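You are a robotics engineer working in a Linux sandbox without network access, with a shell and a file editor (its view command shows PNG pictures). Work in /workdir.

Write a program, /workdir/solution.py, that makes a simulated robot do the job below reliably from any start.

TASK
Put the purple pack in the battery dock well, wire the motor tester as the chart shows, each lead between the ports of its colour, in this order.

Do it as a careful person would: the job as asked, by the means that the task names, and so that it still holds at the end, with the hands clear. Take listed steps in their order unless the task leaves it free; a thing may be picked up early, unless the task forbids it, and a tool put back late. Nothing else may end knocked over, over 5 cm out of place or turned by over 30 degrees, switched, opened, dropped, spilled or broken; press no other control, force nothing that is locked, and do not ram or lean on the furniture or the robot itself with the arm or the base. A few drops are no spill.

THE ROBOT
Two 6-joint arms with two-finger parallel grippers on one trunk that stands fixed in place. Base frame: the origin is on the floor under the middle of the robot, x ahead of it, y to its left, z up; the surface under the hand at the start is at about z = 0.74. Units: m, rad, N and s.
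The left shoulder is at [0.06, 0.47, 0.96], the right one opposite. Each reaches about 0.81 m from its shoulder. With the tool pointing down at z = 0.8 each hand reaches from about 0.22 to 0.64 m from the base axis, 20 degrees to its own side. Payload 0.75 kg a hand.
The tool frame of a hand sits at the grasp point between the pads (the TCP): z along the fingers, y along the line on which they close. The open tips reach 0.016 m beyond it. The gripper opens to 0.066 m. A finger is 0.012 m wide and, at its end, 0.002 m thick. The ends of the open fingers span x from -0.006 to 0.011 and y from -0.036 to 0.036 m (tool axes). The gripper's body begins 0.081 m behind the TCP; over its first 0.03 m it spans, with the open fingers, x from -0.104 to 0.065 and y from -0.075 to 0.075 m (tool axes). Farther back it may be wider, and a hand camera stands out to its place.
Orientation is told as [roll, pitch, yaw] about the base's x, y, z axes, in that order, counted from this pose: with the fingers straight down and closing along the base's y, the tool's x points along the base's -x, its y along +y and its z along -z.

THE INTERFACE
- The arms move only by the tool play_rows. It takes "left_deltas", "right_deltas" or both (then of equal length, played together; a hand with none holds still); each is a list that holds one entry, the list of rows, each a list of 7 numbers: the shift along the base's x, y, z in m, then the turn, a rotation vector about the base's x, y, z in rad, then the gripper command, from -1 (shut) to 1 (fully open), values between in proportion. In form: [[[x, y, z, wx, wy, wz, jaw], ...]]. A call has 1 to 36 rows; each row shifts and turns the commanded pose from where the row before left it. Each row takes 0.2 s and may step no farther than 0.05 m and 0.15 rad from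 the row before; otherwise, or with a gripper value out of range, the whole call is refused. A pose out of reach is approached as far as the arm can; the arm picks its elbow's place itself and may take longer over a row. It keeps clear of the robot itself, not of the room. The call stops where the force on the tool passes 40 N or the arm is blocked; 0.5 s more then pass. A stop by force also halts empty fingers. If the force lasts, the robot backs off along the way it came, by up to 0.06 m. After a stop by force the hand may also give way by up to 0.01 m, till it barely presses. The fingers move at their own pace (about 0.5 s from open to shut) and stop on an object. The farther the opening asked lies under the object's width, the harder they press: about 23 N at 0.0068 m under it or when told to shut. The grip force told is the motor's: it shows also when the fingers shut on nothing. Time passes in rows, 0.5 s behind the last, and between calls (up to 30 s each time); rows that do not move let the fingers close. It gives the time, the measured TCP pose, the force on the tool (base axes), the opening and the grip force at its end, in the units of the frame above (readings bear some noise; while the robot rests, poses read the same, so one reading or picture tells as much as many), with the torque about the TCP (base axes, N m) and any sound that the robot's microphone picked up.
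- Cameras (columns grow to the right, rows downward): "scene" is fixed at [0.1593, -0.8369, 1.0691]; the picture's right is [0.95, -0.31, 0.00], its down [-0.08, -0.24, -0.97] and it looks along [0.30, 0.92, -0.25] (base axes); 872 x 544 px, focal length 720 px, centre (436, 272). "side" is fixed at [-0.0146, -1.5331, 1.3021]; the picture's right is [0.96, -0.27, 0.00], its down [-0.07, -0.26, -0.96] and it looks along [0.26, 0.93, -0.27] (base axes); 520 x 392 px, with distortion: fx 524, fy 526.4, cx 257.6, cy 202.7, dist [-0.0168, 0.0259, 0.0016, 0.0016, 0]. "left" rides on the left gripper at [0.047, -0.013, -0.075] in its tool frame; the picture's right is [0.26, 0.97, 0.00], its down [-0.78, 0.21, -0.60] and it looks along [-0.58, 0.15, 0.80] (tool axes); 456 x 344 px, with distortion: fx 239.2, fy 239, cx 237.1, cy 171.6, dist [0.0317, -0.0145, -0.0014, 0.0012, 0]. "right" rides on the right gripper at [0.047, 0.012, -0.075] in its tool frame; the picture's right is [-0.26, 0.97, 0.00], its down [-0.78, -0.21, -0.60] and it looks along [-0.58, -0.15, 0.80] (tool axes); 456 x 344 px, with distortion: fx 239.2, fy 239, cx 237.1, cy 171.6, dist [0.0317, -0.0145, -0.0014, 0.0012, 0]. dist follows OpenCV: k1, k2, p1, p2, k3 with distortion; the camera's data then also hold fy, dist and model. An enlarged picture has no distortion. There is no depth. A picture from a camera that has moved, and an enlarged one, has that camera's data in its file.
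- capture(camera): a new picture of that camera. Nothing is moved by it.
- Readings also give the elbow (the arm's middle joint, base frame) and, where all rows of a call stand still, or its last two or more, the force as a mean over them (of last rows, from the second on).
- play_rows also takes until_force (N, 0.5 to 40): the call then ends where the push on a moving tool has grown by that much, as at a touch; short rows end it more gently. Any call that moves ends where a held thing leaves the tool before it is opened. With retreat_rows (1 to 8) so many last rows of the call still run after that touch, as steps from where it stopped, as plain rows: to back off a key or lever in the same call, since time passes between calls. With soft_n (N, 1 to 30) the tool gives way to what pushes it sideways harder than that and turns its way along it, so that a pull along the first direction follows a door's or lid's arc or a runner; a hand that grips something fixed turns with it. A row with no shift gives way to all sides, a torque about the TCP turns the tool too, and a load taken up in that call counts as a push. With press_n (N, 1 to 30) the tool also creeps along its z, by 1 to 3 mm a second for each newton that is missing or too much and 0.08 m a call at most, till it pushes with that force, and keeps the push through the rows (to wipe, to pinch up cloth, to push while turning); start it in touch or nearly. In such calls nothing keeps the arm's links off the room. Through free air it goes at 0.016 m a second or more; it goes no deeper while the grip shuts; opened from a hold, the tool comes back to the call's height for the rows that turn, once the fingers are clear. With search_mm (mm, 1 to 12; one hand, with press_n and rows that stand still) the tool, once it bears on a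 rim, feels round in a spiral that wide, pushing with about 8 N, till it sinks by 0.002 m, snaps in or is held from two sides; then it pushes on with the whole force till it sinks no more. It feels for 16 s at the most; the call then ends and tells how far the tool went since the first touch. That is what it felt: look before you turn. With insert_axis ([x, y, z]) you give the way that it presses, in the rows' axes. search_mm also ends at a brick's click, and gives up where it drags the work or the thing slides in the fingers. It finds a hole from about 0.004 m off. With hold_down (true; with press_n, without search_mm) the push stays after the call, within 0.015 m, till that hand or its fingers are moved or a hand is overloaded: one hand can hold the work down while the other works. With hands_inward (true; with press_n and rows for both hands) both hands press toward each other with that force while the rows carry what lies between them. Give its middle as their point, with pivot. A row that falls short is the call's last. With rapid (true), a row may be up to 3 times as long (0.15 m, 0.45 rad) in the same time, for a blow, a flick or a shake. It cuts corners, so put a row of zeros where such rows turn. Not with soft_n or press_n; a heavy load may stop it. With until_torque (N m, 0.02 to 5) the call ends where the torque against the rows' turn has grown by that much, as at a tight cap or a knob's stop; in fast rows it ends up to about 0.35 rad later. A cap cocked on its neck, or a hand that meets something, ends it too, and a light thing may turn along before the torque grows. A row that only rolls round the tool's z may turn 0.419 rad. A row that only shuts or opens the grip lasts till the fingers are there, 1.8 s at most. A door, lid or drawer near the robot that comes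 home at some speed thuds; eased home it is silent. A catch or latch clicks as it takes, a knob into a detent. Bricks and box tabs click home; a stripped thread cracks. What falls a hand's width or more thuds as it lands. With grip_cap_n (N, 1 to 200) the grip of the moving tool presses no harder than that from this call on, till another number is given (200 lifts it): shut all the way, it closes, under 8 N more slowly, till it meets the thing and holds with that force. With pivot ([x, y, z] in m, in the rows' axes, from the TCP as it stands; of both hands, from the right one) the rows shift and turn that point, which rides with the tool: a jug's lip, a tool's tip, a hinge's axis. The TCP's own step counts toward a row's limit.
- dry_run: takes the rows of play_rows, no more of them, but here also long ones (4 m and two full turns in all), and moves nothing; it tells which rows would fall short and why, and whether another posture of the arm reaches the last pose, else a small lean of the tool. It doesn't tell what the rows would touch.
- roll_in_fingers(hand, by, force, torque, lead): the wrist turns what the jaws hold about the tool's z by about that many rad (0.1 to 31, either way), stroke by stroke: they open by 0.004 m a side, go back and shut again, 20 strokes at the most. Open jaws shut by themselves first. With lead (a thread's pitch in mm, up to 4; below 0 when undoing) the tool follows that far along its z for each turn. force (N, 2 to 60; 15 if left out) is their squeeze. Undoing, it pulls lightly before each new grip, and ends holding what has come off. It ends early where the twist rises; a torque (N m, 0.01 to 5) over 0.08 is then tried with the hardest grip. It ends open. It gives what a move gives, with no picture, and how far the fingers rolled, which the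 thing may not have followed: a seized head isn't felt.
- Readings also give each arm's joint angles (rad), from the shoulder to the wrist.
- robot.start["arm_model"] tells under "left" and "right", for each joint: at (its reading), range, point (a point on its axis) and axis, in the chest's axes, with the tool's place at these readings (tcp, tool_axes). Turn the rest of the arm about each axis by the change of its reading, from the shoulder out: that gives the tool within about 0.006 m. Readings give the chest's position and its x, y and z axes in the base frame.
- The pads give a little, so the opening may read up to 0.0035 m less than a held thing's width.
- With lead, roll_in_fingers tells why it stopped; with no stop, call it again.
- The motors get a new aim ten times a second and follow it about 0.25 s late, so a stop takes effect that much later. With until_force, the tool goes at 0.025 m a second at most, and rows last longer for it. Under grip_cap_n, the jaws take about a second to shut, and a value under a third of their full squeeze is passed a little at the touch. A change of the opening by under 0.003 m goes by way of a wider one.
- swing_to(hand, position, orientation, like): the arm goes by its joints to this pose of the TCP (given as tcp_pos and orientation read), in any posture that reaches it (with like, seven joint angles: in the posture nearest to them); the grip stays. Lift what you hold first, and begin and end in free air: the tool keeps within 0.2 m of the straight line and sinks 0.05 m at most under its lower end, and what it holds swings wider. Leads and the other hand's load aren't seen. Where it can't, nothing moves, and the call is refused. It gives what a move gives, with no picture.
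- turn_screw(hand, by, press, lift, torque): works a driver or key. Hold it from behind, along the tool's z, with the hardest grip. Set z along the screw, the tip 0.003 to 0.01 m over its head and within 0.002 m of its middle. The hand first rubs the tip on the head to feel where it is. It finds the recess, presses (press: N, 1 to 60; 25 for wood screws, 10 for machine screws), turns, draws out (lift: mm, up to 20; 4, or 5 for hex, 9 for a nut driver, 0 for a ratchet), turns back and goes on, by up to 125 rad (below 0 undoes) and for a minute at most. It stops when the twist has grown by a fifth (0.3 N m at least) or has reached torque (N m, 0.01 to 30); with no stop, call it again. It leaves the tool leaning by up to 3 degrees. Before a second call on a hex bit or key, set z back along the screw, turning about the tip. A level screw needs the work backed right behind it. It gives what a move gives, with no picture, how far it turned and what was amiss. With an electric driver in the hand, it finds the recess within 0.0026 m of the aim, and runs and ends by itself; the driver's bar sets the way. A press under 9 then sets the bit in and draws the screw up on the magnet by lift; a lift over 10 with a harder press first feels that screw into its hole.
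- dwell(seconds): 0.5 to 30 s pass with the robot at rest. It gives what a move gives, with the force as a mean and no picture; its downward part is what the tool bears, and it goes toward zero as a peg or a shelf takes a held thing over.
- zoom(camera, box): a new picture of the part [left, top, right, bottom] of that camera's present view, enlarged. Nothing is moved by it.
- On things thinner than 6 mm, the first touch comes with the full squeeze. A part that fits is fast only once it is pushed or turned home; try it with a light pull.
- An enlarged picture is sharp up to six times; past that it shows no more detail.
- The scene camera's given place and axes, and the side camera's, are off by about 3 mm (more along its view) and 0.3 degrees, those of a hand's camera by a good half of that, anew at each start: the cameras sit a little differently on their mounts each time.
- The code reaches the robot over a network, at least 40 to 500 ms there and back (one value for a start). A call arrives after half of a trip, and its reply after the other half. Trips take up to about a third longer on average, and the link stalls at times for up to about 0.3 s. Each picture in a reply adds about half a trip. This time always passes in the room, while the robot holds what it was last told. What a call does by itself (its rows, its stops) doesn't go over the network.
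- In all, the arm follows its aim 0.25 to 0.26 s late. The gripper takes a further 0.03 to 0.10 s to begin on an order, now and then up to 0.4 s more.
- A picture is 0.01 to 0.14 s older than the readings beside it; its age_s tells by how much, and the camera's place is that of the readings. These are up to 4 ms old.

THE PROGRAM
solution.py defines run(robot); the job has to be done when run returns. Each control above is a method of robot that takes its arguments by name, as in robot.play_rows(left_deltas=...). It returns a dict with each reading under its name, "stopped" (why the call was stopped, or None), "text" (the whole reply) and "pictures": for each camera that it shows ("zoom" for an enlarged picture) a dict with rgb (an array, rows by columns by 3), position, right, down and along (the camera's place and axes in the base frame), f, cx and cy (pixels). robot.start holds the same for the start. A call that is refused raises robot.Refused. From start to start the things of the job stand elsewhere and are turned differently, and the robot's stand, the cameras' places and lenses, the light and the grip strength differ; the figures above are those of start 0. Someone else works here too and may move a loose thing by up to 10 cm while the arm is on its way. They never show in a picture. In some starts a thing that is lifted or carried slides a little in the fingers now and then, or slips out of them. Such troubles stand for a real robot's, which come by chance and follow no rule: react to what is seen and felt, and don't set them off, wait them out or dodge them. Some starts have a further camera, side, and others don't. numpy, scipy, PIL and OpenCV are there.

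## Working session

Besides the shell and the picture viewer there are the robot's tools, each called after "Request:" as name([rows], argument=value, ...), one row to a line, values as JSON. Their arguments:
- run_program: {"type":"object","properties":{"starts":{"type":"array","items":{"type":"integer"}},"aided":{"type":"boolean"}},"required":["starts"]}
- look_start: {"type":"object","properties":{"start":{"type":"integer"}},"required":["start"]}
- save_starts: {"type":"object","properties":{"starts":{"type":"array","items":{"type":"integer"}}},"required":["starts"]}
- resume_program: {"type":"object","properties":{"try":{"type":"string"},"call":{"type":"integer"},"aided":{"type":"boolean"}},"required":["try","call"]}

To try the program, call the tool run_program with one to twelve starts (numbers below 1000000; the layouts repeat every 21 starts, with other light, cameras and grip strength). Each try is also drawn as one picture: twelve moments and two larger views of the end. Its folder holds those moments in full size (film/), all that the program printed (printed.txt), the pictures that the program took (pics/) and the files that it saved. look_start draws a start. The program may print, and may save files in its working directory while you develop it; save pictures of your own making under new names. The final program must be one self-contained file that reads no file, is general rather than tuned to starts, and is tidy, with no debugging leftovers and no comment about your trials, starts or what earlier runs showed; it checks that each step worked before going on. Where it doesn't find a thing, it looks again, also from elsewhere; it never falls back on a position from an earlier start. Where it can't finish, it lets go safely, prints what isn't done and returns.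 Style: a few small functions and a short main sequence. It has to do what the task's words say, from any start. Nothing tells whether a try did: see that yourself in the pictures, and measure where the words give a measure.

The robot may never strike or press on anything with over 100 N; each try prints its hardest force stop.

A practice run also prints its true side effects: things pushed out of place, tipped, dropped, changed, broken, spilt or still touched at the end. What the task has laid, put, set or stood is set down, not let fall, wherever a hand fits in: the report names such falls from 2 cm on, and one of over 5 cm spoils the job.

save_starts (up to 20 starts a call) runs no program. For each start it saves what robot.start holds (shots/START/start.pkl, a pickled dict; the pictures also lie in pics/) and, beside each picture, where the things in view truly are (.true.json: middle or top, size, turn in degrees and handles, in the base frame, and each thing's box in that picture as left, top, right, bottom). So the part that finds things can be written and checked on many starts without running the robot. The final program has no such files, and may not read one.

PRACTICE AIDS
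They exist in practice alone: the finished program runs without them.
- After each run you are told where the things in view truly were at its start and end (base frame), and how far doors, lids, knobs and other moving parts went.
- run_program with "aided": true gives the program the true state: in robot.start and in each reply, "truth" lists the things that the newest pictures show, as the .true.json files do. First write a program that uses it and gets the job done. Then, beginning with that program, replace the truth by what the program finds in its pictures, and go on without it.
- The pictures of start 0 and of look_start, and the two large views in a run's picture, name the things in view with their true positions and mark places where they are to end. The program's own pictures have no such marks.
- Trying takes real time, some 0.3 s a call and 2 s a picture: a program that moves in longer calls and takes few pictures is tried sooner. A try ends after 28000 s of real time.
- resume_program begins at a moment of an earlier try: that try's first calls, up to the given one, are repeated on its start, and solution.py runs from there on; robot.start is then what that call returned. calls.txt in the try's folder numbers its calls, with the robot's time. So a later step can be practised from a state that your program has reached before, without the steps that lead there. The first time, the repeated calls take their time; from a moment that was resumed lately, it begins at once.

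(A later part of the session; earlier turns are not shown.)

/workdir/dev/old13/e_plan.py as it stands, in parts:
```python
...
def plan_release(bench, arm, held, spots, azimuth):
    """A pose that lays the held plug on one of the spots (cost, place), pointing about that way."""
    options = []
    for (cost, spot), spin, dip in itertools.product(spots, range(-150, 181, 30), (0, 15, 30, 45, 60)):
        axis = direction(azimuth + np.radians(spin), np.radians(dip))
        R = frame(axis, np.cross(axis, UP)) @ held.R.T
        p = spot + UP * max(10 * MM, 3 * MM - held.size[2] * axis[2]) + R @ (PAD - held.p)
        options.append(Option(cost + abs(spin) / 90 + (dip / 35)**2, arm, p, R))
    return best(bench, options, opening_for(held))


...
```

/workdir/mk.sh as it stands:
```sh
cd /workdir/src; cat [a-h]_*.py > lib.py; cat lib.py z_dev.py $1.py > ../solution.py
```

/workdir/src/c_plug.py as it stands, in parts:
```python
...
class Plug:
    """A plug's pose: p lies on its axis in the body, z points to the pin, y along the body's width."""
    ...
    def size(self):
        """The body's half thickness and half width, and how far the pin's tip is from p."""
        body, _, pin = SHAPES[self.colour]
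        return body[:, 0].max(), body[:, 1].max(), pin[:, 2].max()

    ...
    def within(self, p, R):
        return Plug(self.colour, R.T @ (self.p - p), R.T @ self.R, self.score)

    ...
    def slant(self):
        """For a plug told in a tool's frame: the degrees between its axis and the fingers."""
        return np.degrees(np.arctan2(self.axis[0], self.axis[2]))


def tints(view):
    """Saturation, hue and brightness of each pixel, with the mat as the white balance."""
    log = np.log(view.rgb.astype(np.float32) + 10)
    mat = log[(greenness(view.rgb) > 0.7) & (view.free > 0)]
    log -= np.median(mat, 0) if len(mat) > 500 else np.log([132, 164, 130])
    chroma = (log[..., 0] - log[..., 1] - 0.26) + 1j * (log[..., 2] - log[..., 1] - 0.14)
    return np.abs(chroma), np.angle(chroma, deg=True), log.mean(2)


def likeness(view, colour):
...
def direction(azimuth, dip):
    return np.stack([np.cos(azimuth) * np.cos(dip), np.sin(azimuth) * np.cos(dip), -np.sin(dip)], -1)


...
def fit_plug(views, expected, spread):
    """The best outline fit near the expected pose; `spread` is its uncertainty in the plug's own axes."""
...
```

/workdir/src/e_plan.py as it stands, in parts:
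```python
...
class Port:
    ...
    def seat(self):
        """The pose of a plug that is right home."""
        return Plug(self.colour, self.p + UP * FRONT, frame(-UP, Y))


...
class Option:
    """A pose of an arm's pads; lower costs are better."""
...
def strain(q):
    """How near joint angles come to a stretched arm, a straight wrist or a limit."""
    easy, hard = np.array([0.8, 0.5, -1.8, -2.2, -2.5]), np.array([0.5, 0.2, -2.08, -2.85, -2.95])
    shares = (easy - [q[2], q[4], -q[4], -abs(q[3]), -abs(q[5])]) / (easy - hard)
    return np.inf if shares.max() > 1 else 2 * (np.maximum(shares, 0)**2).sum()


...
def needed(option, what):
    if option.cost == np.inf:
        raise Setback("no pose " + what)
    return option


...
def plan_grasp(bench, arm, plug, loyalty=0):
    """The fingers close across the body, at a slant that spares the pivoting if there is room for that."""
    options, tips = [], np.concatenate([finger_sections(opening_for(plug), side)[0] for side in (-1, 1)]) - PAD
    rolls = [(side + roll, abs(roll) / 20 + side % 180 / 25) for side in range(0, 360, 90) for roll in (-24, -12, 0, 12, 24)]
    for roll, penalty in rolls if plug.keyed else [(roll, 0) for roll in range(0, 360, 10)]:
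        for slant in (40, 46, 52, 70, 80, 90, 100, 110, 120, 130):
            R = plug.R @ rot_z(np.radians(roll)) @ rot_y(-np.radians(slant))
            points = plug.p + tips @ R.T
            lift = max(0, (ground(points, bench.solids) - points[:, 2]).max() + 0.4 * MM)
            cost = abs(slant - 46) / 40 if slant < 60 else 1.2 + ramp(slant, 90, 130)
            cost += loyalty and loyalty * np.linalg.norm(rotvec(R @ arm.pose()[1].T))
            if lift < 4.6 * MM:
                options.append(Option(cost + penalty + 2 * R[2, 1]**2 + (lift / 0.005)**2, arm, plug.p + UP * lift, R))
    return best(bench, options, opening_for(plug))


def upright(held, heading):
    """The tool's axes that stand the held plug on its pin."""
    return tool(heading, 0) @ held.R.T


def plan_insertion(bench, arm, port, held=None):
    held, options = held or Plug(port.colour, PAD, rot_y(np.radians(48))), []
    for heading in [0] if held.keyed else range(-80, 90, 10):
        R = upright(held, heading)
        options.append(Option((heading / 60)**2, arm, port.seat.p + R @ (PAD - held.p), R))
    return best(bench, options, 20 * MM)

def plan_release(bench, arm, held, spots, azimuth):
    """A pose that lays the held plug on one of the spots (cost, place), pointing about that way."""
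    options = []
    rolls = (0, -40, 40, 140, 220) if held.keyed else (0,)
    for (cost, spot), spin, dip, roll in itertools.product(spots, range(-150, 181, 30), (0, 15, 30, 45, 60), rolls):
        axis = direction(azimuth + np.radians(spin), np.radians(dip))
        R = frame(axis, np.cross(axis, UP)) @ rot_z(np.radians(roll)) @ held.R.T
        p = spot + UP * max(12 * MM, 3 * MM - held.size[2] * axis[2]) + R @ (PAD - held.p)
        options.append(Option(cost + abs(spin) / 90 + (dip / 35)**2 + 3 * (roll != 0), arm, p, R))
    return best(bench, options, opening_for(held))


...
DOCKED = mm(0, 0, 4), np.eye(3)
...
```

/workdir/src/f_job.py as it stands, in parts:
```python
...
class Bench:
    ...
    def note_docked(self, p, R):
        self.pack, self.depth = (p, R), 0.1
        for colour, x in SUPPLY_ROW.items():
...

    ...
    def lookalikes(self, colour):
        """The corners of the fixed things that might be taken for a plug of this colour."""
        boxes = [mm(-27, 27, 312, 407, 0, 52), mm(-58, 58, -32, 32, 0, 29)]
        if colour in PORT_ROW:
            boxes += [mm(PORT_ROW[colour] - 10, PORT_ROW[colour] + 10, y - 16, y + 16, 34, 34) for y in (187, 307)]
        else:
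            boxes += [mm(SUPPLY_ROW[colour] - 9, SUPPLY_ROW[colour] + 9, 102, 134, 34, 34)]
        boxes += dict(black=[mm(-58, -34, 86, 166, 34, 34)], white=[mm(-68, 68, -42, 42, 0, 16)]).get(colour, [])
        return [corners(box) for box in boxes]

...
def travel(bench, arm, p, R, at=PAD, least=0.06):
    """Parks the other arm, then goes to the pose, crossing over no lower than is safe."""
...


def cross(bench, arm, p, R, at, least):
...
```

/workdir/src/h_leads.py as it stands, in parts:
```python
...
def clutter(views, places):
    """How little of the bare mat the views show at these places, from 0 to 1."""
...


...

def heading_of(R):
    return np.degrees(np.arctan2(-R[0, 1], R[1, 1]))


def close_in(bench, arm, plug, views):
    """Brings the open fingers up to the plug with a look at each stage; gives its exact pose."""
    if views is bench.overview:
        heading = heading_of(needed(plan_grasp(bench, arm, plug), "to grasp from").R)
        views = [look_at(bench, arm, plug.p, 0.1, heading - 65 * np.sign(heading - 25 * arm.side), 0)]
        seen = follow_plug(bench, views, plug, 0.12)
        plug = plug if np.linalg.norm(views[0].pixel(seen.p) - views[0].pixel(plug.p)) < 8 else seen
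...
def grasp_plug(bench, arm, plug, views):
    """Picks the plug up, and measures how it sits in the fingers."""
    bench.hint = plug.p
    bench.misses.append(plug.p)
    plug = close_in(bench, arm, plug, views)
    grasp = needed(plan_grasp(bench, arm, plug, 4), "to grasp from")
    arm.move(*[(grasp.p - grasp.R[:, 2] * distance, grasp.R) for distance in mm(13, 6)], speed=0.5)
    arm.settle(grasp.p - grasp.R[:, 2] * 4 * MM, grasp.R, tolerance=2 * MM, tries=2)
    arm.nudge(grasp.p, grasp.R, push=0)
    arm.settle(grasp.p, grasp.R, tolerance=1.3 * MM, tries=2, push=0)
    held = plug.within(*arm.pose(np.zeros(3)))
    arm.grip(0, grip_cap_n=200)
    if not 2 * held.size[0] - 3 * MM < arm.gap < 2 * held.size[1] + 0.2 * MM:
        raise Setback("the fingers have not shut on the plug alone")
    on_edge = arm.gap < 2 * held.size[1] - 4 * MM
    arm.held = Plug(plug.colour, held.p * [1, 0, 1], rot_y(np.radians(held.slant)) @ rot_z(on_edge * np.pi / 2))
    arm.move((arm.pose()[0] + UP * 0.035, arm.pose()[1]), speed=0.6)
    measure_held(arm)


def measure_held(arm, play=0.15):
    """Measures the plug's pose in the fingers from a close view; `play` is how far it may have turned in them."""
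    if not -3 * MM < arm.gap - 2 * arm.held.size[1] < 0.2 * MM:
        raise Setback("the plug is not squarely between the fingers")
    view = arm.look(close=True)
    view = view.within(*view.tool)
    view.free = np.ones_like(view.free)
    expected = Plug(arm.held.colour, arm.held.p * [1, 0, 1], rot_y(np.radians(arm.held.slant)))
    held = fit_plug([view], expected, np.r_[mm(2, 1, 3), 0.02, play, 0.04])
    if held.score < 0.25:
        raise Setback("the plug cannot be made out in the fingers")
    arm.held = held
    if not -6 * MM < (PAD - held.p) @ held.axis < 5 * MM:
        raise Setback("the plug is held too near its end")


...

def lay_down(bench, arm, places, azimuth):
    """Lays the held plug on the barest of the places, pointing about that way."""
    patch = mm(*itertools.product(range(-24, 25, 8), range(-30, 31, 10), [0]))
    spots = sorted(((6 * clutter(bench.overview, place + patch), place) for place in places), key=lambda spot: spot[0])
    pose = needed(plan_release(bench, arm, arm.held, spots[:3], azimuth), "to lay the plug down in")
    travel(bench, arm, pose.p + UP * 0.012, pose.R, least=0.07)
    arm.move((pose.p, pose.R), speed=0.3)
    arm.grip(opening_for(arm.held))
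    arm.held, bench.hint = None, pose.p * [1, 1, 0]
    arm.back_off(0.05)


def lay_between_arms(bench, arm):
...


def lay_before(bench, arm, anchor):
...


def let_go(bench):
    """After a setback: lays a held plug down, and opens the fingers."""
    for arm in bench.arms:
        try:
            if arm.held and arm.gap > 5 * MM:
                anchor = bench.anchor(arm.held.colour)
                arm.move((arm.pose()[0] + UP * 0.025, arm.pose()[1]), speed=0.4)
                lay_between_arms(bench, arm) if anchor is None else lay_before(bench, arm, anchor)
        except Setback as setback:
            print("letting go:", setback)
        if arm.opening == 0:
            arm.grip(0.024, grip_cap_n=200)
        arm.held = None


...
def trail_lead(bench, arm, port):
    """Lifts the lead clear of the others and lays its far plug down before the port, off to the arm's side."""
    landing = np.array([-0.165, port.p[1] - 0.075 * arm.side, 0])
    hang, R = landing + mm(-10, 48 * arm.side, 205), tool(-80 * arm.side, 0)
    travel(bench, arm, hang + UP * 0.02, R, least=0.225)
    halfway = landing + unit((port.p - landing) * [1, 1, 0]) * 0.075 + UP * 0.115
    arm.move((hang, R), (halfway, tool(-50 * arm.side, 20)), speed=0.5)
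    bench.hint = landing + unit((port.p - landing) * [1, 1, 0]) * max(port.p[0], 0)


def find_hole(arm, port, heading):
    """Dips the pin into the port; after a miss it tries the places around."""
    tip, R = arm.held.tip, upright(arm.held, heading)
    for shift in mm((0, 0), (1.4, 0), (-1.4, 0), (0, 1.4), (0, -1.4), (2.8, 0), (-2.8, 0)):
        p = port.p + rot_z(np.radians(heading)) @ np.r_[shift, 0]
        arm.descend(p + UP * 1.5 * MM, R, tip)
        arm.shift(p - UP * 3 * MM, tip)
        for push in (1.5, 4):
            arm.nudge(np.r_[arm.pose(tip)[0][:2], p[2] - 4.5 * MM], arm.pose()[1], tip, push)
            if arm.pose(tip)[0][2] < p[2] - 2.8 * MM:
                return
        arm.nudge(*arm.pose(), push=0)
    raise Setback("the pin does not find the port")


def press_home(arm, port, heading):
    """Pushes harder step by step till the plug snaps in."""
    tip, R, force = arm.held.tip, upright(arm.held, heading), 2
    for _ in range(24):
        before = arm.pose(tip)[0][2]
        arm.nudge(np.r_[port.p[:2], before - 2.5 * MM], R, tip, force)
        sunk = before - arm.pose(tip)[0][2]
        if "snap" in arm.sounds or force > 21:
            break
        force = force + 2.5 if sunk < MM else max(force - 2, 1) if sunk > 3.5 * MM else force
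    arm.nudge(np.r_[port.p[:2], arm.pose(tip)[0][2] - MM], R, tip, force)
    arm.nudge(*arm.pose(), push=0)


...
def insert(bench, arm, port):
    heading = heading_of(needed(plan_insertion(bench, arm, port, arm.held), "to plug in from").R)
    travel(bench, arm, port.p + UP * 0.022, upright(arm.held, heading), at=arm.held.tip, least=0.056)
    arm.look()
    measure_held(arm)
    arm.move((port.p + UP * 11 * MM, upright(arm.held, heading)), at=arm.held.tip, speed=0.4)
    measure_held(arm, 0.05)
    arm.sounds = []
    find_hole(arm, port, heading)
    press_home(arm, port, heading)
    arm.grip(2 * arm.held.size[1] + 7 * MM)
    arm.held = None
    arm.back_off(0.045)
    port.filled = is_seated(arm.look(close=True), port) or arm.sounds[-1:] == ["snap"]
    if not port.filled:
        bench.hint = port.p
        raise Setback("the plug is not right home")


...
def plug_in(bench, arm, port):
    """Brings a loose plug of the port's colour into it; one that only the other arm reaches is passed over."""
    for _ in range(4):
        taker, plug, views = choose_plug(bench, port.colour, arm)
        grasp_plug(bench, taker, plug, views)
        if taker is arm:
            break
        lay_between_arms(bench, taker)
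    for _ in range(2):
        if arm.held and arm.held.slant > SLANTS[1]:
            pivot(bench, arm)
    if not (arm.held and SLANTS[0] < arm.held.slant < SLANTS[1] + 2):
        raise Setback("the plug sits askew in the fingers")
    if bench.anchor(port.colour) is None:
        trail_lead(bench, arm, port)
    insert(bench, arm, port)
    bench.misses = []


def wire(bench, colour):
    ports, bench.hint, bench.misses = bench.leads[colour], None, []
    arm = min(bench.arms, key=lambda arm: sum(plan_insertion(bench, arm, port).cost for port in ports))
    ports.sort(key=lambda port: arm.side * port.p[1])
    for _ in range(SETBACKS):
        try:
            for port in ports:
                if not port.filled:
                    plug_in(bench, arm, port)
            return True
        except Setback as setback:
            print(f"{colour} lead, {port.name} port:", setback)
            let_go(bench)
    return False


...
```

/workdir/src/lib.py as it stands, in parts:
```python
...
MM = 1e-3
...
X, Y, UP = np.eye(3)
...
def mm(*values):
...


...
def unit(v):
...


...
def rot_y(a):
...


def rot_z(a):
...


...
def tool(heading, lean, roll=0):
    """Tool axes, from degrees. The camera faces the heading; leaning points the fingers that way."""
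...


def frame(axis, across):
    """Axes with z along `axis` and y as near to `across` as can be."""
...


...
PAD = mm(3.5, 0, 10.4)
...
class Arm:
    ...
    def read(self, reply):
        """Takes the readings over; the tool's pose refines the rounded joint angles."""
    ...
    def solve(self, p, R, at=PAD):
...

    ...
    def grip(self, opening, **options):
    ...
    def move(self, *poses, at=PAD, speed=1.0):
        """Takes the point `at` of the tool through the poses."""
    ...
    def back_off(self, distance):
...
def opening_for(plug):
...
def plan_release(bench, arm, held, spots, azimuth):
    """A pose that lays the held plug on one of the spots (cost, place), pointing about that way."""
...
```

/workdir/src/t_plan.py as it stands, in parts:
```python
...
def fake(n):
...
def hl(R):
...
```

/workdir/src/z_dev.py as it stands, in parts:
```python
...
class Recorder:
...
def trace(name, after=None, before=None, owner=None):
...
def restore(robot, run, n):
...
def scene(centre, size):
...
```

```bash
cd /workdir/src; cp -r /workdir/src /workdir/dev/old18; python3 - <<'E'
import re
def sub(f,a,b):
    s=open(f).read(); assert s.count(a)==1,(f,a,s.count(a)); open(f,'w').write(s.replace(a,b))
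sub('c_plug.py','''        return np.degrees(np.arctan2(self.axis[0], self.axis[2]))
''','''        return np.degrees(np.arctan2(self.axis[0], self.axis[2]))

    @property
    def girth(self):
        """For a plug told in a tool's frame: its width between the pads."""
        return 2 * self.size[int(abs(self.R[1, 1]) > 0.7)]

    def gripped(self, girth):
        """For a plug told in a tool's frame: its pose once the pads have shut to this width on it."""
        on_edge = girth < 2 * self.size[1] - 4 * MM
        return Plug(self.colour, self.p * [1, 0, 1], rot_y(np.radians(self.slant)) @ rot_z(on_edge * np.pi / 2))
''')
sub('e_plan.py','''    rolls = [(side + roll, abs(roll) / 20 + side % 180 / 25) for side in range(0, 360, 90) for roll in (-24, -12, 0, 12, 24)]
''','''    rolls = [(side + roll, abs(roll) / 12) for side in (0, 180) for roll in (-16, -8, 0, 8, 16)]
    rolls += [(side + roll, 1 + abs(roll) / 40) for side in (90, 270) for roll in (-36, -24, -12, 0, 12, 24, 36)]
''')
sub('e_plan.py','''def upright(held, heading):
    """The tool's axes that stand the held plug on its pin."""
    return tool(heading, 0) @ held.R.T


def plan_insertion(bench, arm, port, held=None):
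    held, options = held or Plug(port.colour, PAD, rot_y(np.radians(48))), []
    for heading in [0] if held.keyed else range(-80, 90, 10):
        R = upright(held, heading)
        options.append(Option((heading / 60)**2, arm, port.seat.p + R @ (PAD - held.p), R))
''','''def heading_of(R):
    return np.degrees(np.arctan2(-R[0, 1], R[1, 1]))


def plan_insertion(bench, arm, port, held=None):
    held, options = held or Plug(port.colour, PAD, rot_y(np.radians(48))), []
    for spin in (0, 180) if held.keyed else range(-80, 90, 10):
        R = tool(spin, 0) @ held.R.T
        options.append(Option((heading_of(R) / 60)**2, arm, port.seat.p + R @ (PAD - held.p), R))
''')
sub('e_plan.py','''    rolls = (0, -40, 40, 140, 220) if held.keyed else (0,)
    for (cost, spot), spin, dip, roll in itertools.product(spots, range(-150, 181, 30), (0, 15, 30, 45, 60), rolls):
        axis = direction(azimuth + np.radians(spin), np.radians(dip))
        R = frame(axis, np.cross(axis, UP)) @ rot_z(np.radians(roll)) @ held.R.T
        p = spot + UP * max(12 * MM, 3 * MM - held.size[2] * axis[2]) + R @ (PAD - held.p)
        options.append(Option(cost + abs(spin) / 90 + (dip / 35)**2 + 3 * (roll != 0), arm, p, R))
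''','''    for (cost, spot), spin, dip in itertools.product(spots, range(-150, 181, 30), (0, 15, 30, 45, 60)):
        axis = direction(azimuth + np.radians(spin), np.radians(dip))
        R = frame(axis, np.cross(axis, UP)) @ rot_y(-np.radians(held.slant))
        p = spot + UP * max(12 * MM, 5 * MM - held.size[2] * axis[2]) + R @ (PAD - held.p)
        options.append(Option(cost + abs(spin) / 90 + (dip / 35)**2, arm, p, R))
''')
sub('f_job.py','''white=[mm(-68, 68, -42, 42, 0, 16)])''','''white=[mm(-68, 68, -42, 42, 0, 16), mm(38, 58, 100, 168, 34, 34)])''')
f='h_leads.py'
sub(f,'''def heading_of(R):
    return np.degrees(np.arctan2(-R[0, 1], R[1, 1]))


''','')
sub(f,'''    on_edge = arm.gap < 2 * held.size[1] - 4 * MM
    arm.held = Plug(plug.colour, held.p * [1, 0, 1], rot_y(np.radians(held.slant)) @ rot_z(on_edge * np.pi / 2))
''','''    arm.held = held.gripped(arm.gap)
''')
sub(f,'''arm.gap - 2 * arm.held.size[1] < 0.2''','''arm.gap - arm.held.girth < 0.2''')
sub(f,'''    expected = Plug(arm.held.colour, arm.held.p * [1, 0, 1], rot_y(np.radians(arm.held.slant)))
    held = fit_plug([view], expected, np.r_[mm(2, 1, 3), 0.02, play, 0.04])
''','''    expected = arm.held.gripped(arm.gap)
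    sideways = np.abs(expected.R[1]) > 0.7
    spread = np.r_[np.where(sideways, 1, [2, 2, 3]) * MM, np.where(sideways, play, [0.02, 0.02, 0.04])]
    held = fit_plug([view], expected, spread)
''')
sub(f,'''    """Lifts the lead clear of the others and lays its far plug down before the port, off to the arm's side."""
    landing = np.array([-0.165, port.p[1] - 0.075 * arm.side, 0])
    hang, R = landing + mm(-10, 48 * arm.side, 205), tool(-80 * arm.side, 0)
    travel(bench, arm, hang + UP * 0.02, R, least=0.225)
    halfway = landing + unit((port.p - landing) * [1, 1, 0]) * 0.075 + UP * 0.115
    arm.move((hang, R), (halfway, tool(-50 * arm.side, 20)), speed=0.5)
    bench.hint = landing + unit((port.p - landing) * [1, 1, 0]) * max(port.p[0], 0)


def find_hole(arm, port, heading):
    """Dips the pin into the port; after a miss it tries the places around."""
    tip, R = arm.held.tip, upright(arm.held, heading)
''','''    """Lifts the lead clear of the others and lands its far plug aside of the hand's way to the port.

    That is on the mat, or on the tester's top where the lead is too short to reach the mat.
    """
    if port.p[0] > 0.04:
        landing, side, lean = mm(-32, 128, 34), -1, 30
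    else:
        landing, side, lean = np.array([-0.165, port.p[1] - 0.075 * arm.side, 0]), -arm.side, 0
    hang, R = landing + mm(-10, -48 * side, 205 - 0.7 * lean), tool(80 * side, lean)
    travel(bench, arm, hang + UP * 0.02, R, least=hang[2] + 0.02)
    inward = unit((port.p - landing) * [1, 1, 0])
    arm.move((hang, R), (landing + inward * 0.075 + UP * 0.115, tool(50 * side, 20 + lean / 2)), speed=0.5)
    bench.hint = np.r_[port.p[:2], landing[2]] - inward * 0.125


def find_hole(arm, port, stance):
    """Dips the pin into the port; after a miss it tries the places around."""
    tip, R = arm.held.tip, stance @ arm.held.R.T
''')
sub(f,'''port.p + rot_z(np.radians(heading)) @ np.r_[shift, 0]''','''port.p + rot_z(np.radians(heading_of(R))) @ np.r_[shift, 0]''')
sub(f,'''def press_home(arm, port, heading):''','''def press_home(arm, port, stance):''')
sub(f,'''arm.held.tip, upright(arm.held, heading), 2''','''arm.held.tip, stance @ arm.held.R.T, 2''')
sub(f,'''    heading = heading_of(needed(plan_insertion(bench, arm, port, arm.held), "to plug in from").R)
    travel(bench, arm, port.p + UP * 0.022, upright(arm.held, heading), at''','''    stance = needed(plan_insertion(bench, arm, port, arm.held), "to plug in from").R @ arm.held.R
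    travel(bench, arm, port.p + UP * 0.022, stance @ arm.held.R.T, at''')
sub(f,'''11 * MM, upright(arm.held, heading))''','''11 * MM, stance @ arm.held.R.T)''')
sub(f,'''    find_hole(arm, port, heading)
    press_home(arm, port, heading)
    arm.grip(2 * arm.held.size[1] + 7 * MM)''','''    find_hole(arm, port, stance)
    press_home(arm, port, stance)
    arm.grip(arm.held.girth + 7 * MM)''')
sub(f,'''    ports.sort(key=lambda port: arm.side * port.p[1])''','''    ports.sort(key=lambda port: arm.side * port.p[1], reverse=colour == "white")''')
E
cat > t_tmp.py <<'E'
from t_plan import *
for n in (0,1,3,4,7,8,14,17,18):
    b,T,o=fake(n); b.note_docked(*DOCKED); a=b.arms[0]; s='%d %s'%(n,o[:2].round(2))
    held=Plug('white',PAD,rot_y(np.radians(48))).gripped(.008)
    for port in b.leads['white'][::-1]:
        x=plan_insertion(b,a,port,held); s+=' %s %.1f %s'%(port.name,x.cost,x.cost<99 and hl(x.R)); port.filled=True
    b.leads['white'][0].filled=False
    s+=' hang %.1f'%strain(a.solve(mm(-42,176,34+184+20),tool(-80,30)))
    for dip in (0,30,50):
      for roll in (0,-25,-45):
        ax=direction(np.radians(-135),np.radians(dip)); pl=Plug('white',mm(-25,138,34+max(5,23*np.sin(np.radians(dip))+3)),frame(ax,np.cross(ax,UP))@rot_z(np.radians(roll)))
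        x=plan_grasp(b,a,pl); w=pl.R[:,1]*np.sign(pl.R[2,1]+1e-9)
        if n==0: print(dip,roll,w)
        s+=' | %.1f'%x.cost+(' %s %d%s'%(hl(x.R),pl.within(x.p,x.R).slant,'n' if pl.within(x.p,x.R).girth<.012 else 'w') if x.cost<99 else '')
    print(s)
E
python3 t_tmp.py
```

```text
0 0 [-0.7071  0.7071  0.    ]
0 -25 [-0.6409  0.6409  0.4226]
0 -45 [-0.5     0.5     0.7071]
30 0 [-0.7071  0.7071  0.    ]
30 -25 [-0.7903  0.4914  0.366 ]
30 -45 [-0.75    0.25    0.6124]
50 0 [-0.7071  0.7071  0.    ]
50 -25 [-0.8698  0.4119  0.2717]
50 -45 [-0.883   0.117   0.4545]
0 [ 0.54 -0.15] tester 3.1 -90/48/0 motor 3.8 -90/48/0 hang 0.0 | inf | inf | inf | 2.9 11/0/-44 46n | 2.2 18/-5/-35 46n | 1.7 16/-4/-38 46n | 2.2 -9/23/-43 40n | 1.8 10/16/-32 45n | 1.4 15/14/-28 46n
1 [ 0.54 -0.1 ] tester 2.7 -90/48/0 motor 3.8 -90/48/0 hang 0.0 | inf | inf | 5.4 45/0/-9 90n | 1.9 35/-7/-14 52w | 2.2 18/-5/-35 46n | 1.7 23/-8/-28 46n | 1.7 35/13/-10 52w | 1.8 -1/17/-37 40n | 1.4 15/14/-28 46n
3 [ 0.49 -0.1 ] tester 2.7 -90/48/0 motor 3.8 -90/48/0 hang 0.0 | 2.3 45/0/-8 90w | inf | 3.6 45/0/-9 90n | 0.7 39/-14/-7 45w | 2.2 18/-5/-35 46n | 1.7 23/-8/-28 46n | 0.7 39/6/-5 46w | 2.0 -1/17/-37 40n | 1.5 15/14/-28 46n
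4 [ 0.49 -0.15] tester 2.7 -90/48/0 motor 3.8 -90/48/0 hang 0.0 | inf | inf | 5.7 43/-10/-9 80n | 1.8 35/-7/-14 52w | 2.2 18/-5/-35 46n | 1.7 23/-8/-28 46n | 2.3 -9/23/-43 40n | 1.9 -1/17/-37 40n | 1.4 15/14/-28 46n
7 [ 0.54 -0.05] tester 2.7 -90/48/0 motor 3.8 -90/48/0 hang 0.0 | 2.3 45/0/-8 90w | inf | 3.6 45/0/-9 90n | 0.8 39/-14/-7 45w | 2.2 18/-5/-35 46n | 1.7 23/-8/-28 46n | 0.7 39/6/-5 46w | 1.8 -1/17/-37 40n | 1.4 15/14/-28 46n
8 [ 0.54 -0.  ] tester 2.7 -90/48/0 motor 3.8 -90/48/0 hang 0.0 | 1.2 45/0/0 90w | 4.5 42/20/10 110w | 3.6 45/0/-9 90n | 0.0 45/-14/0 45w | 2.2 18/-5/-35 46n | 1.7 23/-8/-28 46n | 0.0 45/6/0 46w | 1.7 51/6/6 45w | 1.5 22/10/-21 46n
14 [ 0.49 -0.  ] tester 2.7 -90/48/0 motor 3.8 -90/48/0 hang 0.0 | 0.9 45/-38/0 52w | 3.0 45/0/9 90w | 3.6 45/0/-9 90n | 0.0 45/-14/0 45w | 0.8 57/-12/15 45w | 1.7 23/-8/-28 46n | 0.0 45/6/0 46w | 0.4 64/3/16 40w | 1.6 22/10/-21 46n
17 [ 0.49 -0.2 ] tester 2.7 -90/48/0 motor 3.8 -90/48/0 hang 0.0 | inf | inf | inf | 2.9 11/0/-44 46n | 2.2 18/-5/-35 46n | 1.7 16/-4/-38 46n | 2.2 -9/23/-43 40n | 1.8 10/16/-32 45n | 1.4 15/14/-28 46n
18 [ 0.49 -0.05] tester 2.7 -90/48/0 motor 3.8 -90/48/0 hang 0.0 | 0.9 45/-38/0 52w | 3.8 45/0/9 90w | 3.6 45/0/-9 90n | 0.0 45/-14/0 45w | 1.6 51/-14/8 46w | 1.7 23/-8/-28 46n | 0.0 45/6/0 46w | 1.4 51/6/6 45w | 1.5 22/10/-21 46n
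```

```bash
cd /workdir/src; python3 - <<'E'
def sub(f,a,b):
    s=open(f).read(); assert s.count(a)==1,(f,a,s.count(a)); open(f,'w').write(s.replace(a,b))
f='h_leads.py'
s=open(f).read()
a=s.index('def lay_down('); b=s.index('def let_go(')
s=s[:a]+'''def lay_down(bench, arm):
    """Lays the held plug on bare mat: before its partner if that is in, else where both arms reach it."""
    anchor = bench.anchor(arm.held.colour)
    if anchor is None:
        places = [np.r_[np.array([x, arm.side * y]) + arm.errors[12:14], 0] for x in (0.3, 0.33, 0.36, 0.39) for y in (0.02, 0.07)]
    else:
        places = [np.array([min(anchor[0] - 0.125, -0.095), anchor[1] + y, 0]) for y in mm(-50, -25, 0, 25, 50)]
    patch = mm(*itertools.product(range(-24, 25, 8), range(-30, 31, 10), [0]))
    spots = sorted(((6 * clutter(bench.overview, place + patch), place) for place in places), key=lambda spot: spot[0])
    azimuth = arm.side * np.pi / 2 if anchor is None else np.pi
    pose = needed(plan_release(bench, arm, arm.held, spots[:3], azimuth), "to lay the plug down in")
    travel(bench, arm, pose.p + UP * 0.012, pose.R, least=0.07)
    arm.move((pose.p, pose.R), speed=0.3)
    arm.grip(opening_for(arm.held))
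    arm.held, bench.hint = None, pose.p * [1, 1, 0]
    arm.back_off(0.05)


'''+s[b:]
open(f,'w').write(s)
sub(f,'''                anchor = bench.anchor(arm.held.colour)
                arm.move((arm.pose()[0] + UP * 0.025, arm.pose()[1]), speed=0.4)
                lay_between_arms(bench, arm) if anchor is None else lay_before(bench, arm, anchor)
''','''                arm.move((arm.pose()[0] + UP * 0.025, arm.pose()[1]), speed=0.4)
                lay_down(bench, arm)
''')
sub(f,"lay_between_arms(bench, taker)","lay_down(bench, taker)")
E
cat > x5.py <<'E'
SETBACKS = 2
trace('trail_lead', lambda r, b, arm, port: scene(port.p + mm(-50, 0, 50), .13))
trace('insert', lambda r, b, arm, port: scene(port.p + mm(-40, 0, 30), .12))
def run(robot):
    robot = Recorder(robot); bench = restore(robot, '018_1', 54)
    wire(bench, 'white')
E
sh ../mk.sh x5
```

```text
(no output)
```

Request:
resume_program(try="018_start1", call=54, aided=true)

```text
start 1: the program ran to its end; ended at 285 s after 151 calls; force stops 0; side effects: none; picture: runs/019_start1/film.png
truly, at the start (base frame, m): purple pack middle [0.521, -0.236, 0.752], turned -72.0 degrees; battery dock well top [0.542, -0.102, 0.744], turned -90.0 degrees; blue lead middle [0.454, 0.181, 0.743]; blue plug middle [0.442, 0.296, 0.746], turned 6.0 degrees; blue plug middle [0.457, 0.064, 0.746], turned -175.0 degrees; yellow lead middle [0.44, -0.174, 0.743]; yellow plug middle [0.428, -0.058, 0.746], turned 4.0 degrees; yellow plug middle [0.446, -0.29, 0.746], turned -176.0 degrees; orange lead middle [0.395, 0.206, 0.743]; orange plug middle [0.384, 0.322, 0.746], turned 3.0 degrees; orange plug middle [0.401, 0.089, 0.746], turned -176.0 degrees; white lead middle [0.341, -0.053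, 0.743]; white plug middle [0.293, 0.05, 0.744], turned 23.0 degrees; white plug middle [0.383, -0.159, 0.744], turned -157.0 degrees; red lead middle [0.395, 0.309, 0.745]; red plug middle [0.387, 0.42, 0.746], turned 11.0 degrees
truly, at the end (base frame, m): purple pack middle [0.542, -0.102, 0.756], turned -90.0 degrees; battery dock well top [0.542, -0.102, 0.744], turned -90.0 degrees; blue lead middle [0.454, 0.181, 0.743]; blue plug middle [0.442, 0.297, 0.746], turned 6.0 degrees; blue plug middle [0.457, 0.064, 0.746], turned -175.0 degrees; yellow lead middle [0.441, -0.174, 0.743]; yellow plug middle [0.429, -0.058, 0.746], turned 7.0 degrees; yellow plug middle [0.446, -0.29, 0.746], turned -176.0 degrees; orange lead middle [0.395, 0.206, 0.743]; orange plug middle [0.384, 0.322, 0.746], turned 3.0 degrees; orange plug middle [0.401, 0.089, 0.746], turned -176.0 degrees; white lead middle [0.542, 0.113, 0.794]; white plug middle [0.59, 0.11, 0.786], turned 90.0 degrees; white plug middle [0.454, 0.157, 0.749], turned 67.0 degrees; red lead middle [0.395, 0.309, 0.745]; red plug middle [0.387, 0.42, 0.746], turned 11.0 degrees
white lead, motor port: the plug sits askew in the fingers
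white lead, motor port: the plug sits askew in the fingers
```

```bash
cd /workdir/src; grep -v "nudge\|push\|shift" ../runs/019_start1/log.txt | cut -c1-200 | sed -n '22,110p'
```

```text
66 t=102   held [4.0 0.3 11.9] slant 92 yaw -1.7 s0.44 tip err [-0.4 0.2 0.9] true slant 90
66 t=102   plan_pivot 0.0 [-75.4 160.0 29.0] 0/5/0
68 t=106     look left pic 5 68 corr [0.1 -0.1 0.5] at [-79.5 159.7 50.8] 0/5/0 gap 14.9
73 t=111    grip 0 gap 15.4 [-80.0 159.5 48.8]
81 t=117    grip 0 gap 14.8 [-76.5 158.2 26.0]
83 t=119     look left pic 6 34 corr [0.3 -0.1 -0.3] at [-96.9 160.3 63.7] 0/5/0 gap 14.8
83 t=119   held [4.9 0.7 9.5] slant 56 yaw 0.3 s0.45 tip err [0.1 0.1 0.1] true slant 56
86 t=128     scene pic 7
88 t=133     look left pic 8 23 corr [0.1 0.1 0.4] at [49.1 210.4 79.3] 3/56/-1 gap 14.8
89 t=133     look left pic 9 False corr [0.0 0.0 0.0] at [49.1 210.4 79.3] 3/56/-1 gap 14.8
89 t=133   held [5.2 0.7 9.4] slant 56 yaw 0.2 s0.43 tip err [-0.6 -0.2 0.4] true slant 57
91 t=135     look left pic 10 12 corr [0.2 0.4 -0.2] at [49.4 211.2 68.6] 1/56/-1 gap 14.8
91 t=135   held [5.3 0.5 9.0] slant 56 yaw 0.2 s0.54 tip err [-0.2 -0.3 -0.2] true slant 57
98 t=141   IN HOLE [-0.1 0.1 -3.9]
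103 t=145    ! {'heard': 'snap'}
105 t=147   HOME [-0.3 0.4 0.0]
106 t=148    grip 23 gap 22.9 [50.1 212.7 48.3]
108 t=150     look left pic 11 20 corr [-0.0 -0.3 0.1] at [14.0 213.4 76.2] 4/55/-4 gap 22.9
108 t=150   seated True [-0.1 1.1 0.2] [47.9 213.1 48.2] az-87 dip88 s0.31 roll-2 err [-1.2 0.1 0.2] 3d
109 t=150     scene pic 12
109 t=150 == PLUG white motor left cpu 19
111 t=156     look left pic 13 212 corr [-0.2 -0.3 -0.3] at [-54.7 174.0 172.1] -75/14/-1 gap 66.1
113 t=160     look left pic 14 176 corr [0.0 -0.2 0.1] at [-56.7 150.9 158.6] 10/0/-15 gap 66.1
113 t=160   found [-30.2 124.7 39.8] az-173 dip2 s0.53 roll0 err [1.8 0.5 1.8] 4d | [-70.7 220.4 21.1] az84 dip28 s0.44 roll-0 | [-69.6 83.3 12.6] az-87 dip16 s0.40 roll0
113 t=160   grasp plan left 2.1 [-30.2 124.7 41.7] 7/32/0 slant 120
113 t=160   grasp plan right 2.3 [-30.2 124.7 41.7] 7/32/0 slant 120
113 t=160   grasp plan left inf False
113 t=160   grasp plan right inf False
113 t=160   grasp plan left inf False
113 t=160   grasp plan right inf False
113 t=160   grasp plan left 0.0 [-71.9 252.6 31.8] 28/59/0 slant 46
113 t=160   grasp plan right 0.9 [-71.9 252.6 31.8] 39/59/-3 slant 46
113 t=160  chosen left [-30.2 124.7 39.8]
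113 t=160   grasp plan left 2.1 [-30.2 124.7 41.7] 7/32/0 slant 120
115 t=164     look left pic 15 74 corr [-0.1 0.2 -0.4] at [-59.5 119.6 90.5] 8/31/-1 gap 26.0
115 t=164   found [-29.8 125.0 40.4] az-173 dip4 s0.56 roll0 err [2.2 0.8 2.4] 5d
115 t=164   fit [-32.1 124.1 38.8] az-176 dip1 s0.61 roll1 err [-0.1 -0.1 0.8] 1d
115 t=164   grasp plan left 2.4 [-32.1 124.1 42.0] 5/31/-1 slant 120
117 t=170     look left pic 16 44 corr [-0.5 -0.9 0.5] at [-41.0 125.1 60.1] 5/30/-1 gap 26.0
117 t=170   found [-29.4 124.0 40.0] az-171 dip4 s0.56 roll-0 err [2.6 -0.2 2.0] 6d
117 t=170   fit [-32.1 124.1 38.5] az-176 dip-0 s0.60 roll1 err [-0.1 -0.1 0.5] 0d
117 t=170   grasp plan left 2.5 [-32.1 124.1 41.8] 4/30/-1 slant 120
122 t=180    grip 0 gap 14.8 [-32.6 125.4 41.6]
124 t=182     look left pic 17 53 corr [0.5 0.6 -0.0] at [-32.2 127.5 74.6] 4/29/0 gap 14.8
124 t=182   held [3.5 0.6 12.0] slant 120 yaw -0.9 s0.44 tip err [-0.5 0.0 0.3] true slant 120
124 t=182   plan_pivot 0.0 [-75.4 200.0 29.0] 0/5/0
126 t=184     look left pic 18 57 corr [0.3 0.0 0.9] at [-78.7 199.5 54.1] 0/5/0 gap 14.8
128 t=186    grip 0 gap 15.6 [-79.6 200.7 47.1]
136 t=194    grip 0 gap 14.8 [-76.2 197.3 26.1]
138 t=195     look left pic 19 32 corr [-0.1 0.1 -0.5] at [-98.6 198.5 62.1] 0/5/0 gap 14.8
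138 t=195   held [4.8 0.9 7.7] slant 60 yaw 0.3 s0.54 tip err [0.2 0.5 0.5] true slant 60
138 t=195   plan_pivot 0.0 [-75.4 200.0 29.0] 0/5/0
140 t=197     look left pic 20 55 corr [-0.2 0.2 0.0] at [-79.7 203.6 49.1] 0/5/0 gap 14.8
143 t=200    grip 0 gap 15.4 [-77.9 198.9 49.3]
151 t=206    grip 0 gap 15.1 [-76.0 198.7 25.8]
153 t=208     look left pic 21 30 corr [0.1 -0.1 -0.0] at [-96.7 198.3 63.4] 0/5/0 gap 15.1
153 t=208   held [5.0 0.8 7.8] slant 59 yaw 0.2 s0.53 tip err [0.1 0.1 0.5] true slant 59
153 t=208 ** SETBACK the plug sits askew in the fingers
154 t=210   plan_release 1.9 [-93.5 261.2 13.9] 0/-1/0
157 t=215    grip 26 gap 25.6 [-92.9 260.7 13.9]
158 t=216 == PLUG white motor left cpu 35
160 t=219     look left pic 22 225 corr [-0.0 0.0 -0.1] at [-101.5 275.6 151.0] -62/0/0 gap 65.7
162 t=223     look left pic 23 177 corr [0.0 0.0 0.0] at [-105.5 256.2 127.2] 23/0/0 gap 65.7
162 t=223   found [-85.2 257.9 9.7] az-15 dip13 s0.36 roll-0 err [-0.8 0.8 -1.1] 141d | [101.8 420.7 22.0] az90 dip1 s0.29 roll0 | [80.7 406.7 39.1] az90 dip-1 s0.27 roll0
162 t=223   grasp plan left 0.3 [-85.2 257.9 9.7] 165/-25/0 slant 52
162 t=223   grasp plan right inf False
162 t=223   grasp plan left 7.8 [101.8 420.7 22.0] -107/12/56 slant 110
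162 t=223   grasp plan right inf False
162 t=223   grasp plan left 1.9 [80.7 406.7 39.1] -90/-1/8 slant 90
162 t=223   grasp plan right inf False
162 t=223   grasp plan left inf False
162 t=223   grasp plan right inf False
162 t=223  chosen left [-85.2 257.9 9.7]
162 t=223   grasp plan left 0.3 [-85.2 257.9 9.7] 165/-25/0 slant 52
164 t=232     look left pic 24 109 corr [0.2 0.3 -0.2] at [-105.5 262.3 61.5] 165/-25/0 gap 25.9
164 t=232   found [-88.7 259.3 20.8] az156 dip57 s0.38 roll0 err [-4.3 2.1 9.9] 34d | [-72.6 231.1 25.4] az76 dip19 s0.16 roll-0 err [11.8 -26.0 14.6] 71d
164 t=232   fit [-86.4 259.5 19.2] az158 dip56 s0.33 roll4 err [-2.0 2.3 8.4] 33d
164 t=232   grasp plan left 2.4 [-86.4 259.5 19.2] -22/18/0 slant 52
166 t=242     look left pic 25 26 corr [-0.2 0.1 0.2] at [-94.5 263.8 36.0] -22/18/0 gap 25.9
166 t=242   found [-86.1 258.5 13.4] az153 dip11 s0.48 roll0 err [-1.7 1.4 2.6] 13d
166 t=242   fit [-84.4 257.7 11.2] az153 dip22 s0.54 roll-0 err [0.0 0.5 0.4] 3d
166 t=242   grasp plan left 2.9 [-84.4 257.7 11.2] -27/22/8 slant 90
170 t=252    grip 0 gap 15.5 [-85.2 257.9 10.1]
172 t=253     look left pic 26 25 corr [-0.1 -0.0 -0.1] at [-86.1 258.0 44.9] -27/21/8 gap 15.5
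172 t=253   held [2.4 0.7 8.7] slant 91 yaw -0.6 s0.48 tip err [-1.7 0.3 2.6] true slant 87
172 t=253   plan_pivot 0.0 [-75.4 200.0 29.0] 0/5/0
174 t=256     look left pic 27 59 corr [-0.5 0.3 0.1] at [-81.7 201.5 50.4] 0/5/0 gap 15.5
176 t=258    grip 0 gap 16.0 [-80.0 199.4 47.2]
184 t=265    grip 0 gap 14.9 [-75.2 197.9 29.1]
```

```bash
cd /workdir/src; python3 see.py 019_1 7,8,11-14,17,19,21-24 4; sed -n '/^124 t=182   plan_pivot/,/^153 t=208 \*\*/p' ../runs/019_start1/log.txt | grep "push\|nudge" | cut -c1-120 | tail -12; grep "push" ../runs/018_start1/log.txt | sed -n 2,9p | cut -c1-120; grep "held" ../runs/018_start?/log.txt | cut -c9-130
```

```text
133 t=191       push 0.0 to [-63.0 200.0 34.0] off [-0.9 -2.5 4.2] F [-2.5, 1.6, 6.2] gap 16.0
134 t=191       push 0.0 to [-63.0 200.0 34.0] off [-0.8 -2.7 4.1] F [-3.9, 2.1, 6.0] gap 16.0
135 t=192       push 0.0 to [-63.0 200.0 34.0] off [-0.5 -2.8 3.9] F [-3.7, 3.1, 6.6] gap 16.0
141 t=198       nudge to [-63.0 200.0 34.0] off [-0.4 0.4 -2.1]
142 t=199       nudge to [-63.0 200.0 34.0] off [0.5 -0.3 1.0]
144 t=200       push 0.0 to [-63.0 200.0 34.0] off [0.5 0.2 1.5] F [-2.0, 2.4, 0.7] gap 15.4
145 t=201       push 0.0 to [-63.0 200.0 34.0] off [-0.0 -0.1 -0.6] F [-4.4, 3.2, 0.6] gap 15.4
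146 t=202       push 0.0 to [-63.0 200.0 34.0] off [-0.0 0.8 -1.3] F [-5.7, 4.4, 1.3] gap 15.4
147 t=203       push 0.0 to [-63.0 200.0 34.0] off [1.3 -1.5 0.9] F [-3.1, 2.4, 0.4] gap 15.4
148 t=204       push 0.0 to [-63.0 200.0 34.0] off [1.4 -0.8 2.2] F [0.6, 0.3, 1.6] gap 15.4
149 t=204       push 0.0 to [-63.0 200.0 34.0] off [-1.2 1.2 -0.7] F [-4.9, 4.7, 1.1] gap 15.4
150 t=205       push 0.0 to [-63.0 200.0 34.0] off [-0.8 0.1 1.9] F [-6.1, 5.3, 5.3] gap 15.4
33 t=44       push 0.5 to [0.0 0.0 6.0] off [1.7 0.9 3.9] F [4.7, 3.5, -3.1] gap 46.4
34 t=44       push 1.0 to [0.0 0.0 4.9] off [-0.6 -0.4 -1.4] F [6.8, 4.2, -4.3] gap 46.4
35 t=45       push 2.0 to [0.0 0.0 2.0] off [0.2 0.5 1.2] F [6.6, 5.0, 0.4] gap 46.4
36 t=46       push 0.0 to [-1.0 0.6 23.5] off [1.3 0.9 3.8] F [2.3, 2.2, -2.0] gap 46.4
62 t=99       push 0.0 to [-248.4 150.7 7.5] off [-0.9 1.2 -1.2] F [-1.2, 2.3, 1.3] gap 25.9
63 t=100       push 0.0 to [-248.4 150.7 7.5] off [0.3 -1.1 1.9] F [-2.8, 4.7, 0.8] gap 25.9
64 t=100       push 0.0 to [-248.4 150.7 7.5] off [0.7 -0.7 1.1] F [-1.7, 2.1, 1.0] gap 25.9
73 t=111       push 0.0 to [-63.0 160.0 34.0] off [1.2 -2.5 3.9] F [-1.0, 1.2, 1.8] gap 15.5
018_start1/log.txt:67 t=103   held [2.9 0.2 12.5] slant 90 yaw -1.2 s0.47 tip err [-0.4 -0.4 1.0] true slant 88
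018_start1/log.txt:82 t=119   held [3.0 0.9 9.1] slant 51 yaw -0.0 s0.45 tip err [-0.3 0.6 0.6] true slant 51
018_start1/log.txt:88 t=129   held [3.0 0.8 9.4] slant 51 yaw 0.1 s0.50 tip err [-0.5 0.5 -0.7] true slant 51
018_start1/log.txt:90 t=131   held [3.7 0.8 9.5] slant 50 yaw 0.3 s0.51 tip err [0.8 0.0 0.3] true slant 51
018_start1/log.txt:224 t=409   held [1.6 0.3 12.9] slant 54 yaw 0.1 s0.52 tip err [-0.3 -0.0 -0.3] true slant 54
018_start1/log.txt:230 t=420   held [2.4 0.3 13.7] slant 54 yaw 0.1 s0.48 tip err [0.8 -0.0 0.1] true slant 55
018_start1/log.txt:232 t=421   held [3.0 0.3 13.7] slant 55 yaw -0.0 s0.43 tip err [0.0 -0.0 -0.2] true slant 55
018_start1/log.txt:266 t=458   held [3.6 0.5 9.7] slant 68 yaw 0.1 s0.46 tip err [-6.8 -10.0 0.2] true slant 63
018_start1/log.txt:280 t=471   held [4.4 0.5 8.7] slant 52 yaw -0.2 s0.45 tip err [-3.5 -10.3 -0.4] true slant 46
018_start1/log.txt:283 t=474   held [4.7 0.4 8.7] slant 51 yaw 0.0 s0.52 tip err [-0.1 -0.4 0.1] true slant 52
018_start1/log.txt:285 t=476   held [4.6 0.9 8.6] slant 52 yaw -0.1 s0.54 tip err [-0.2 -0.8 0.7] true slant 52
018_start2/log.txt:65 t=122   held [0.7 -0.4 15.1] slant 89 yaw 0.1 s0.37 tip err [0.1 -1.1 -0.4] true slant 87
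018_start2/log.txt:79 t=138   held [3.9 0.3 10.4] slant 48 yaw 0.0 s0.44 tip err [0.6 0.8 -0.4] true slant 48
018_start2/log.txt:85 t=150   held [2.8 -1.0 10.0] slant 52 yaw 0.4 s0.41 tip err [-0.4 0.6 0.1] true slant 52
018_start2/log.txt:87 t=153   held [4.1 -0.0 9.9] slant 52 yaw 0.3 s0.42 tip err [0.4 -0.3 0.2] true slant 53
018_start2/log.txt:222 t=438   held [1.1 0.7 11.9] slant 55 yaw 1.0 s0.46 tip err [-0.6 -0.1 -0.2] true slant 54
018_start2/log.txt:228 t=449   held [1.9 -0.2 12.4] slant 56 yaw 0.0 s0.43 tip err [0.3 0.1 -0.4] true slant 56
018_start2/log.txt:230 t=451   held [3.1 -0.1 11.6] slant 57 yaw 0.0 s0.44 tip err [0.2 0.8 -0.1] true slant 57
018_start2/log.txt:263 t=491   held [1.3 -0.1 12.4] slant 58 yaw -1.2 s0.40 tip err [-11.0 -13.9 -1.3] true slant 44
018_start2/log.txt:280 t=510   held [2.4 0.1 11.2] slant 46 yaw -0.3 s0.48 tip err [-9.9 -13.3 -0.7] true slant 21
018_start2/log.txt:283 t=513   held [1.5 -0.4 11.1] slant 45 yaw 0.0 s0.57 tip err [-0.0 0.1 -0.0] true slant 45
018_start2/log.txt:285 t=515   held [2.1 0.0 10.7] slant 46 yaw 0.1 s0.55 tip err [0.4 0.3 0.0] true slant 45
```

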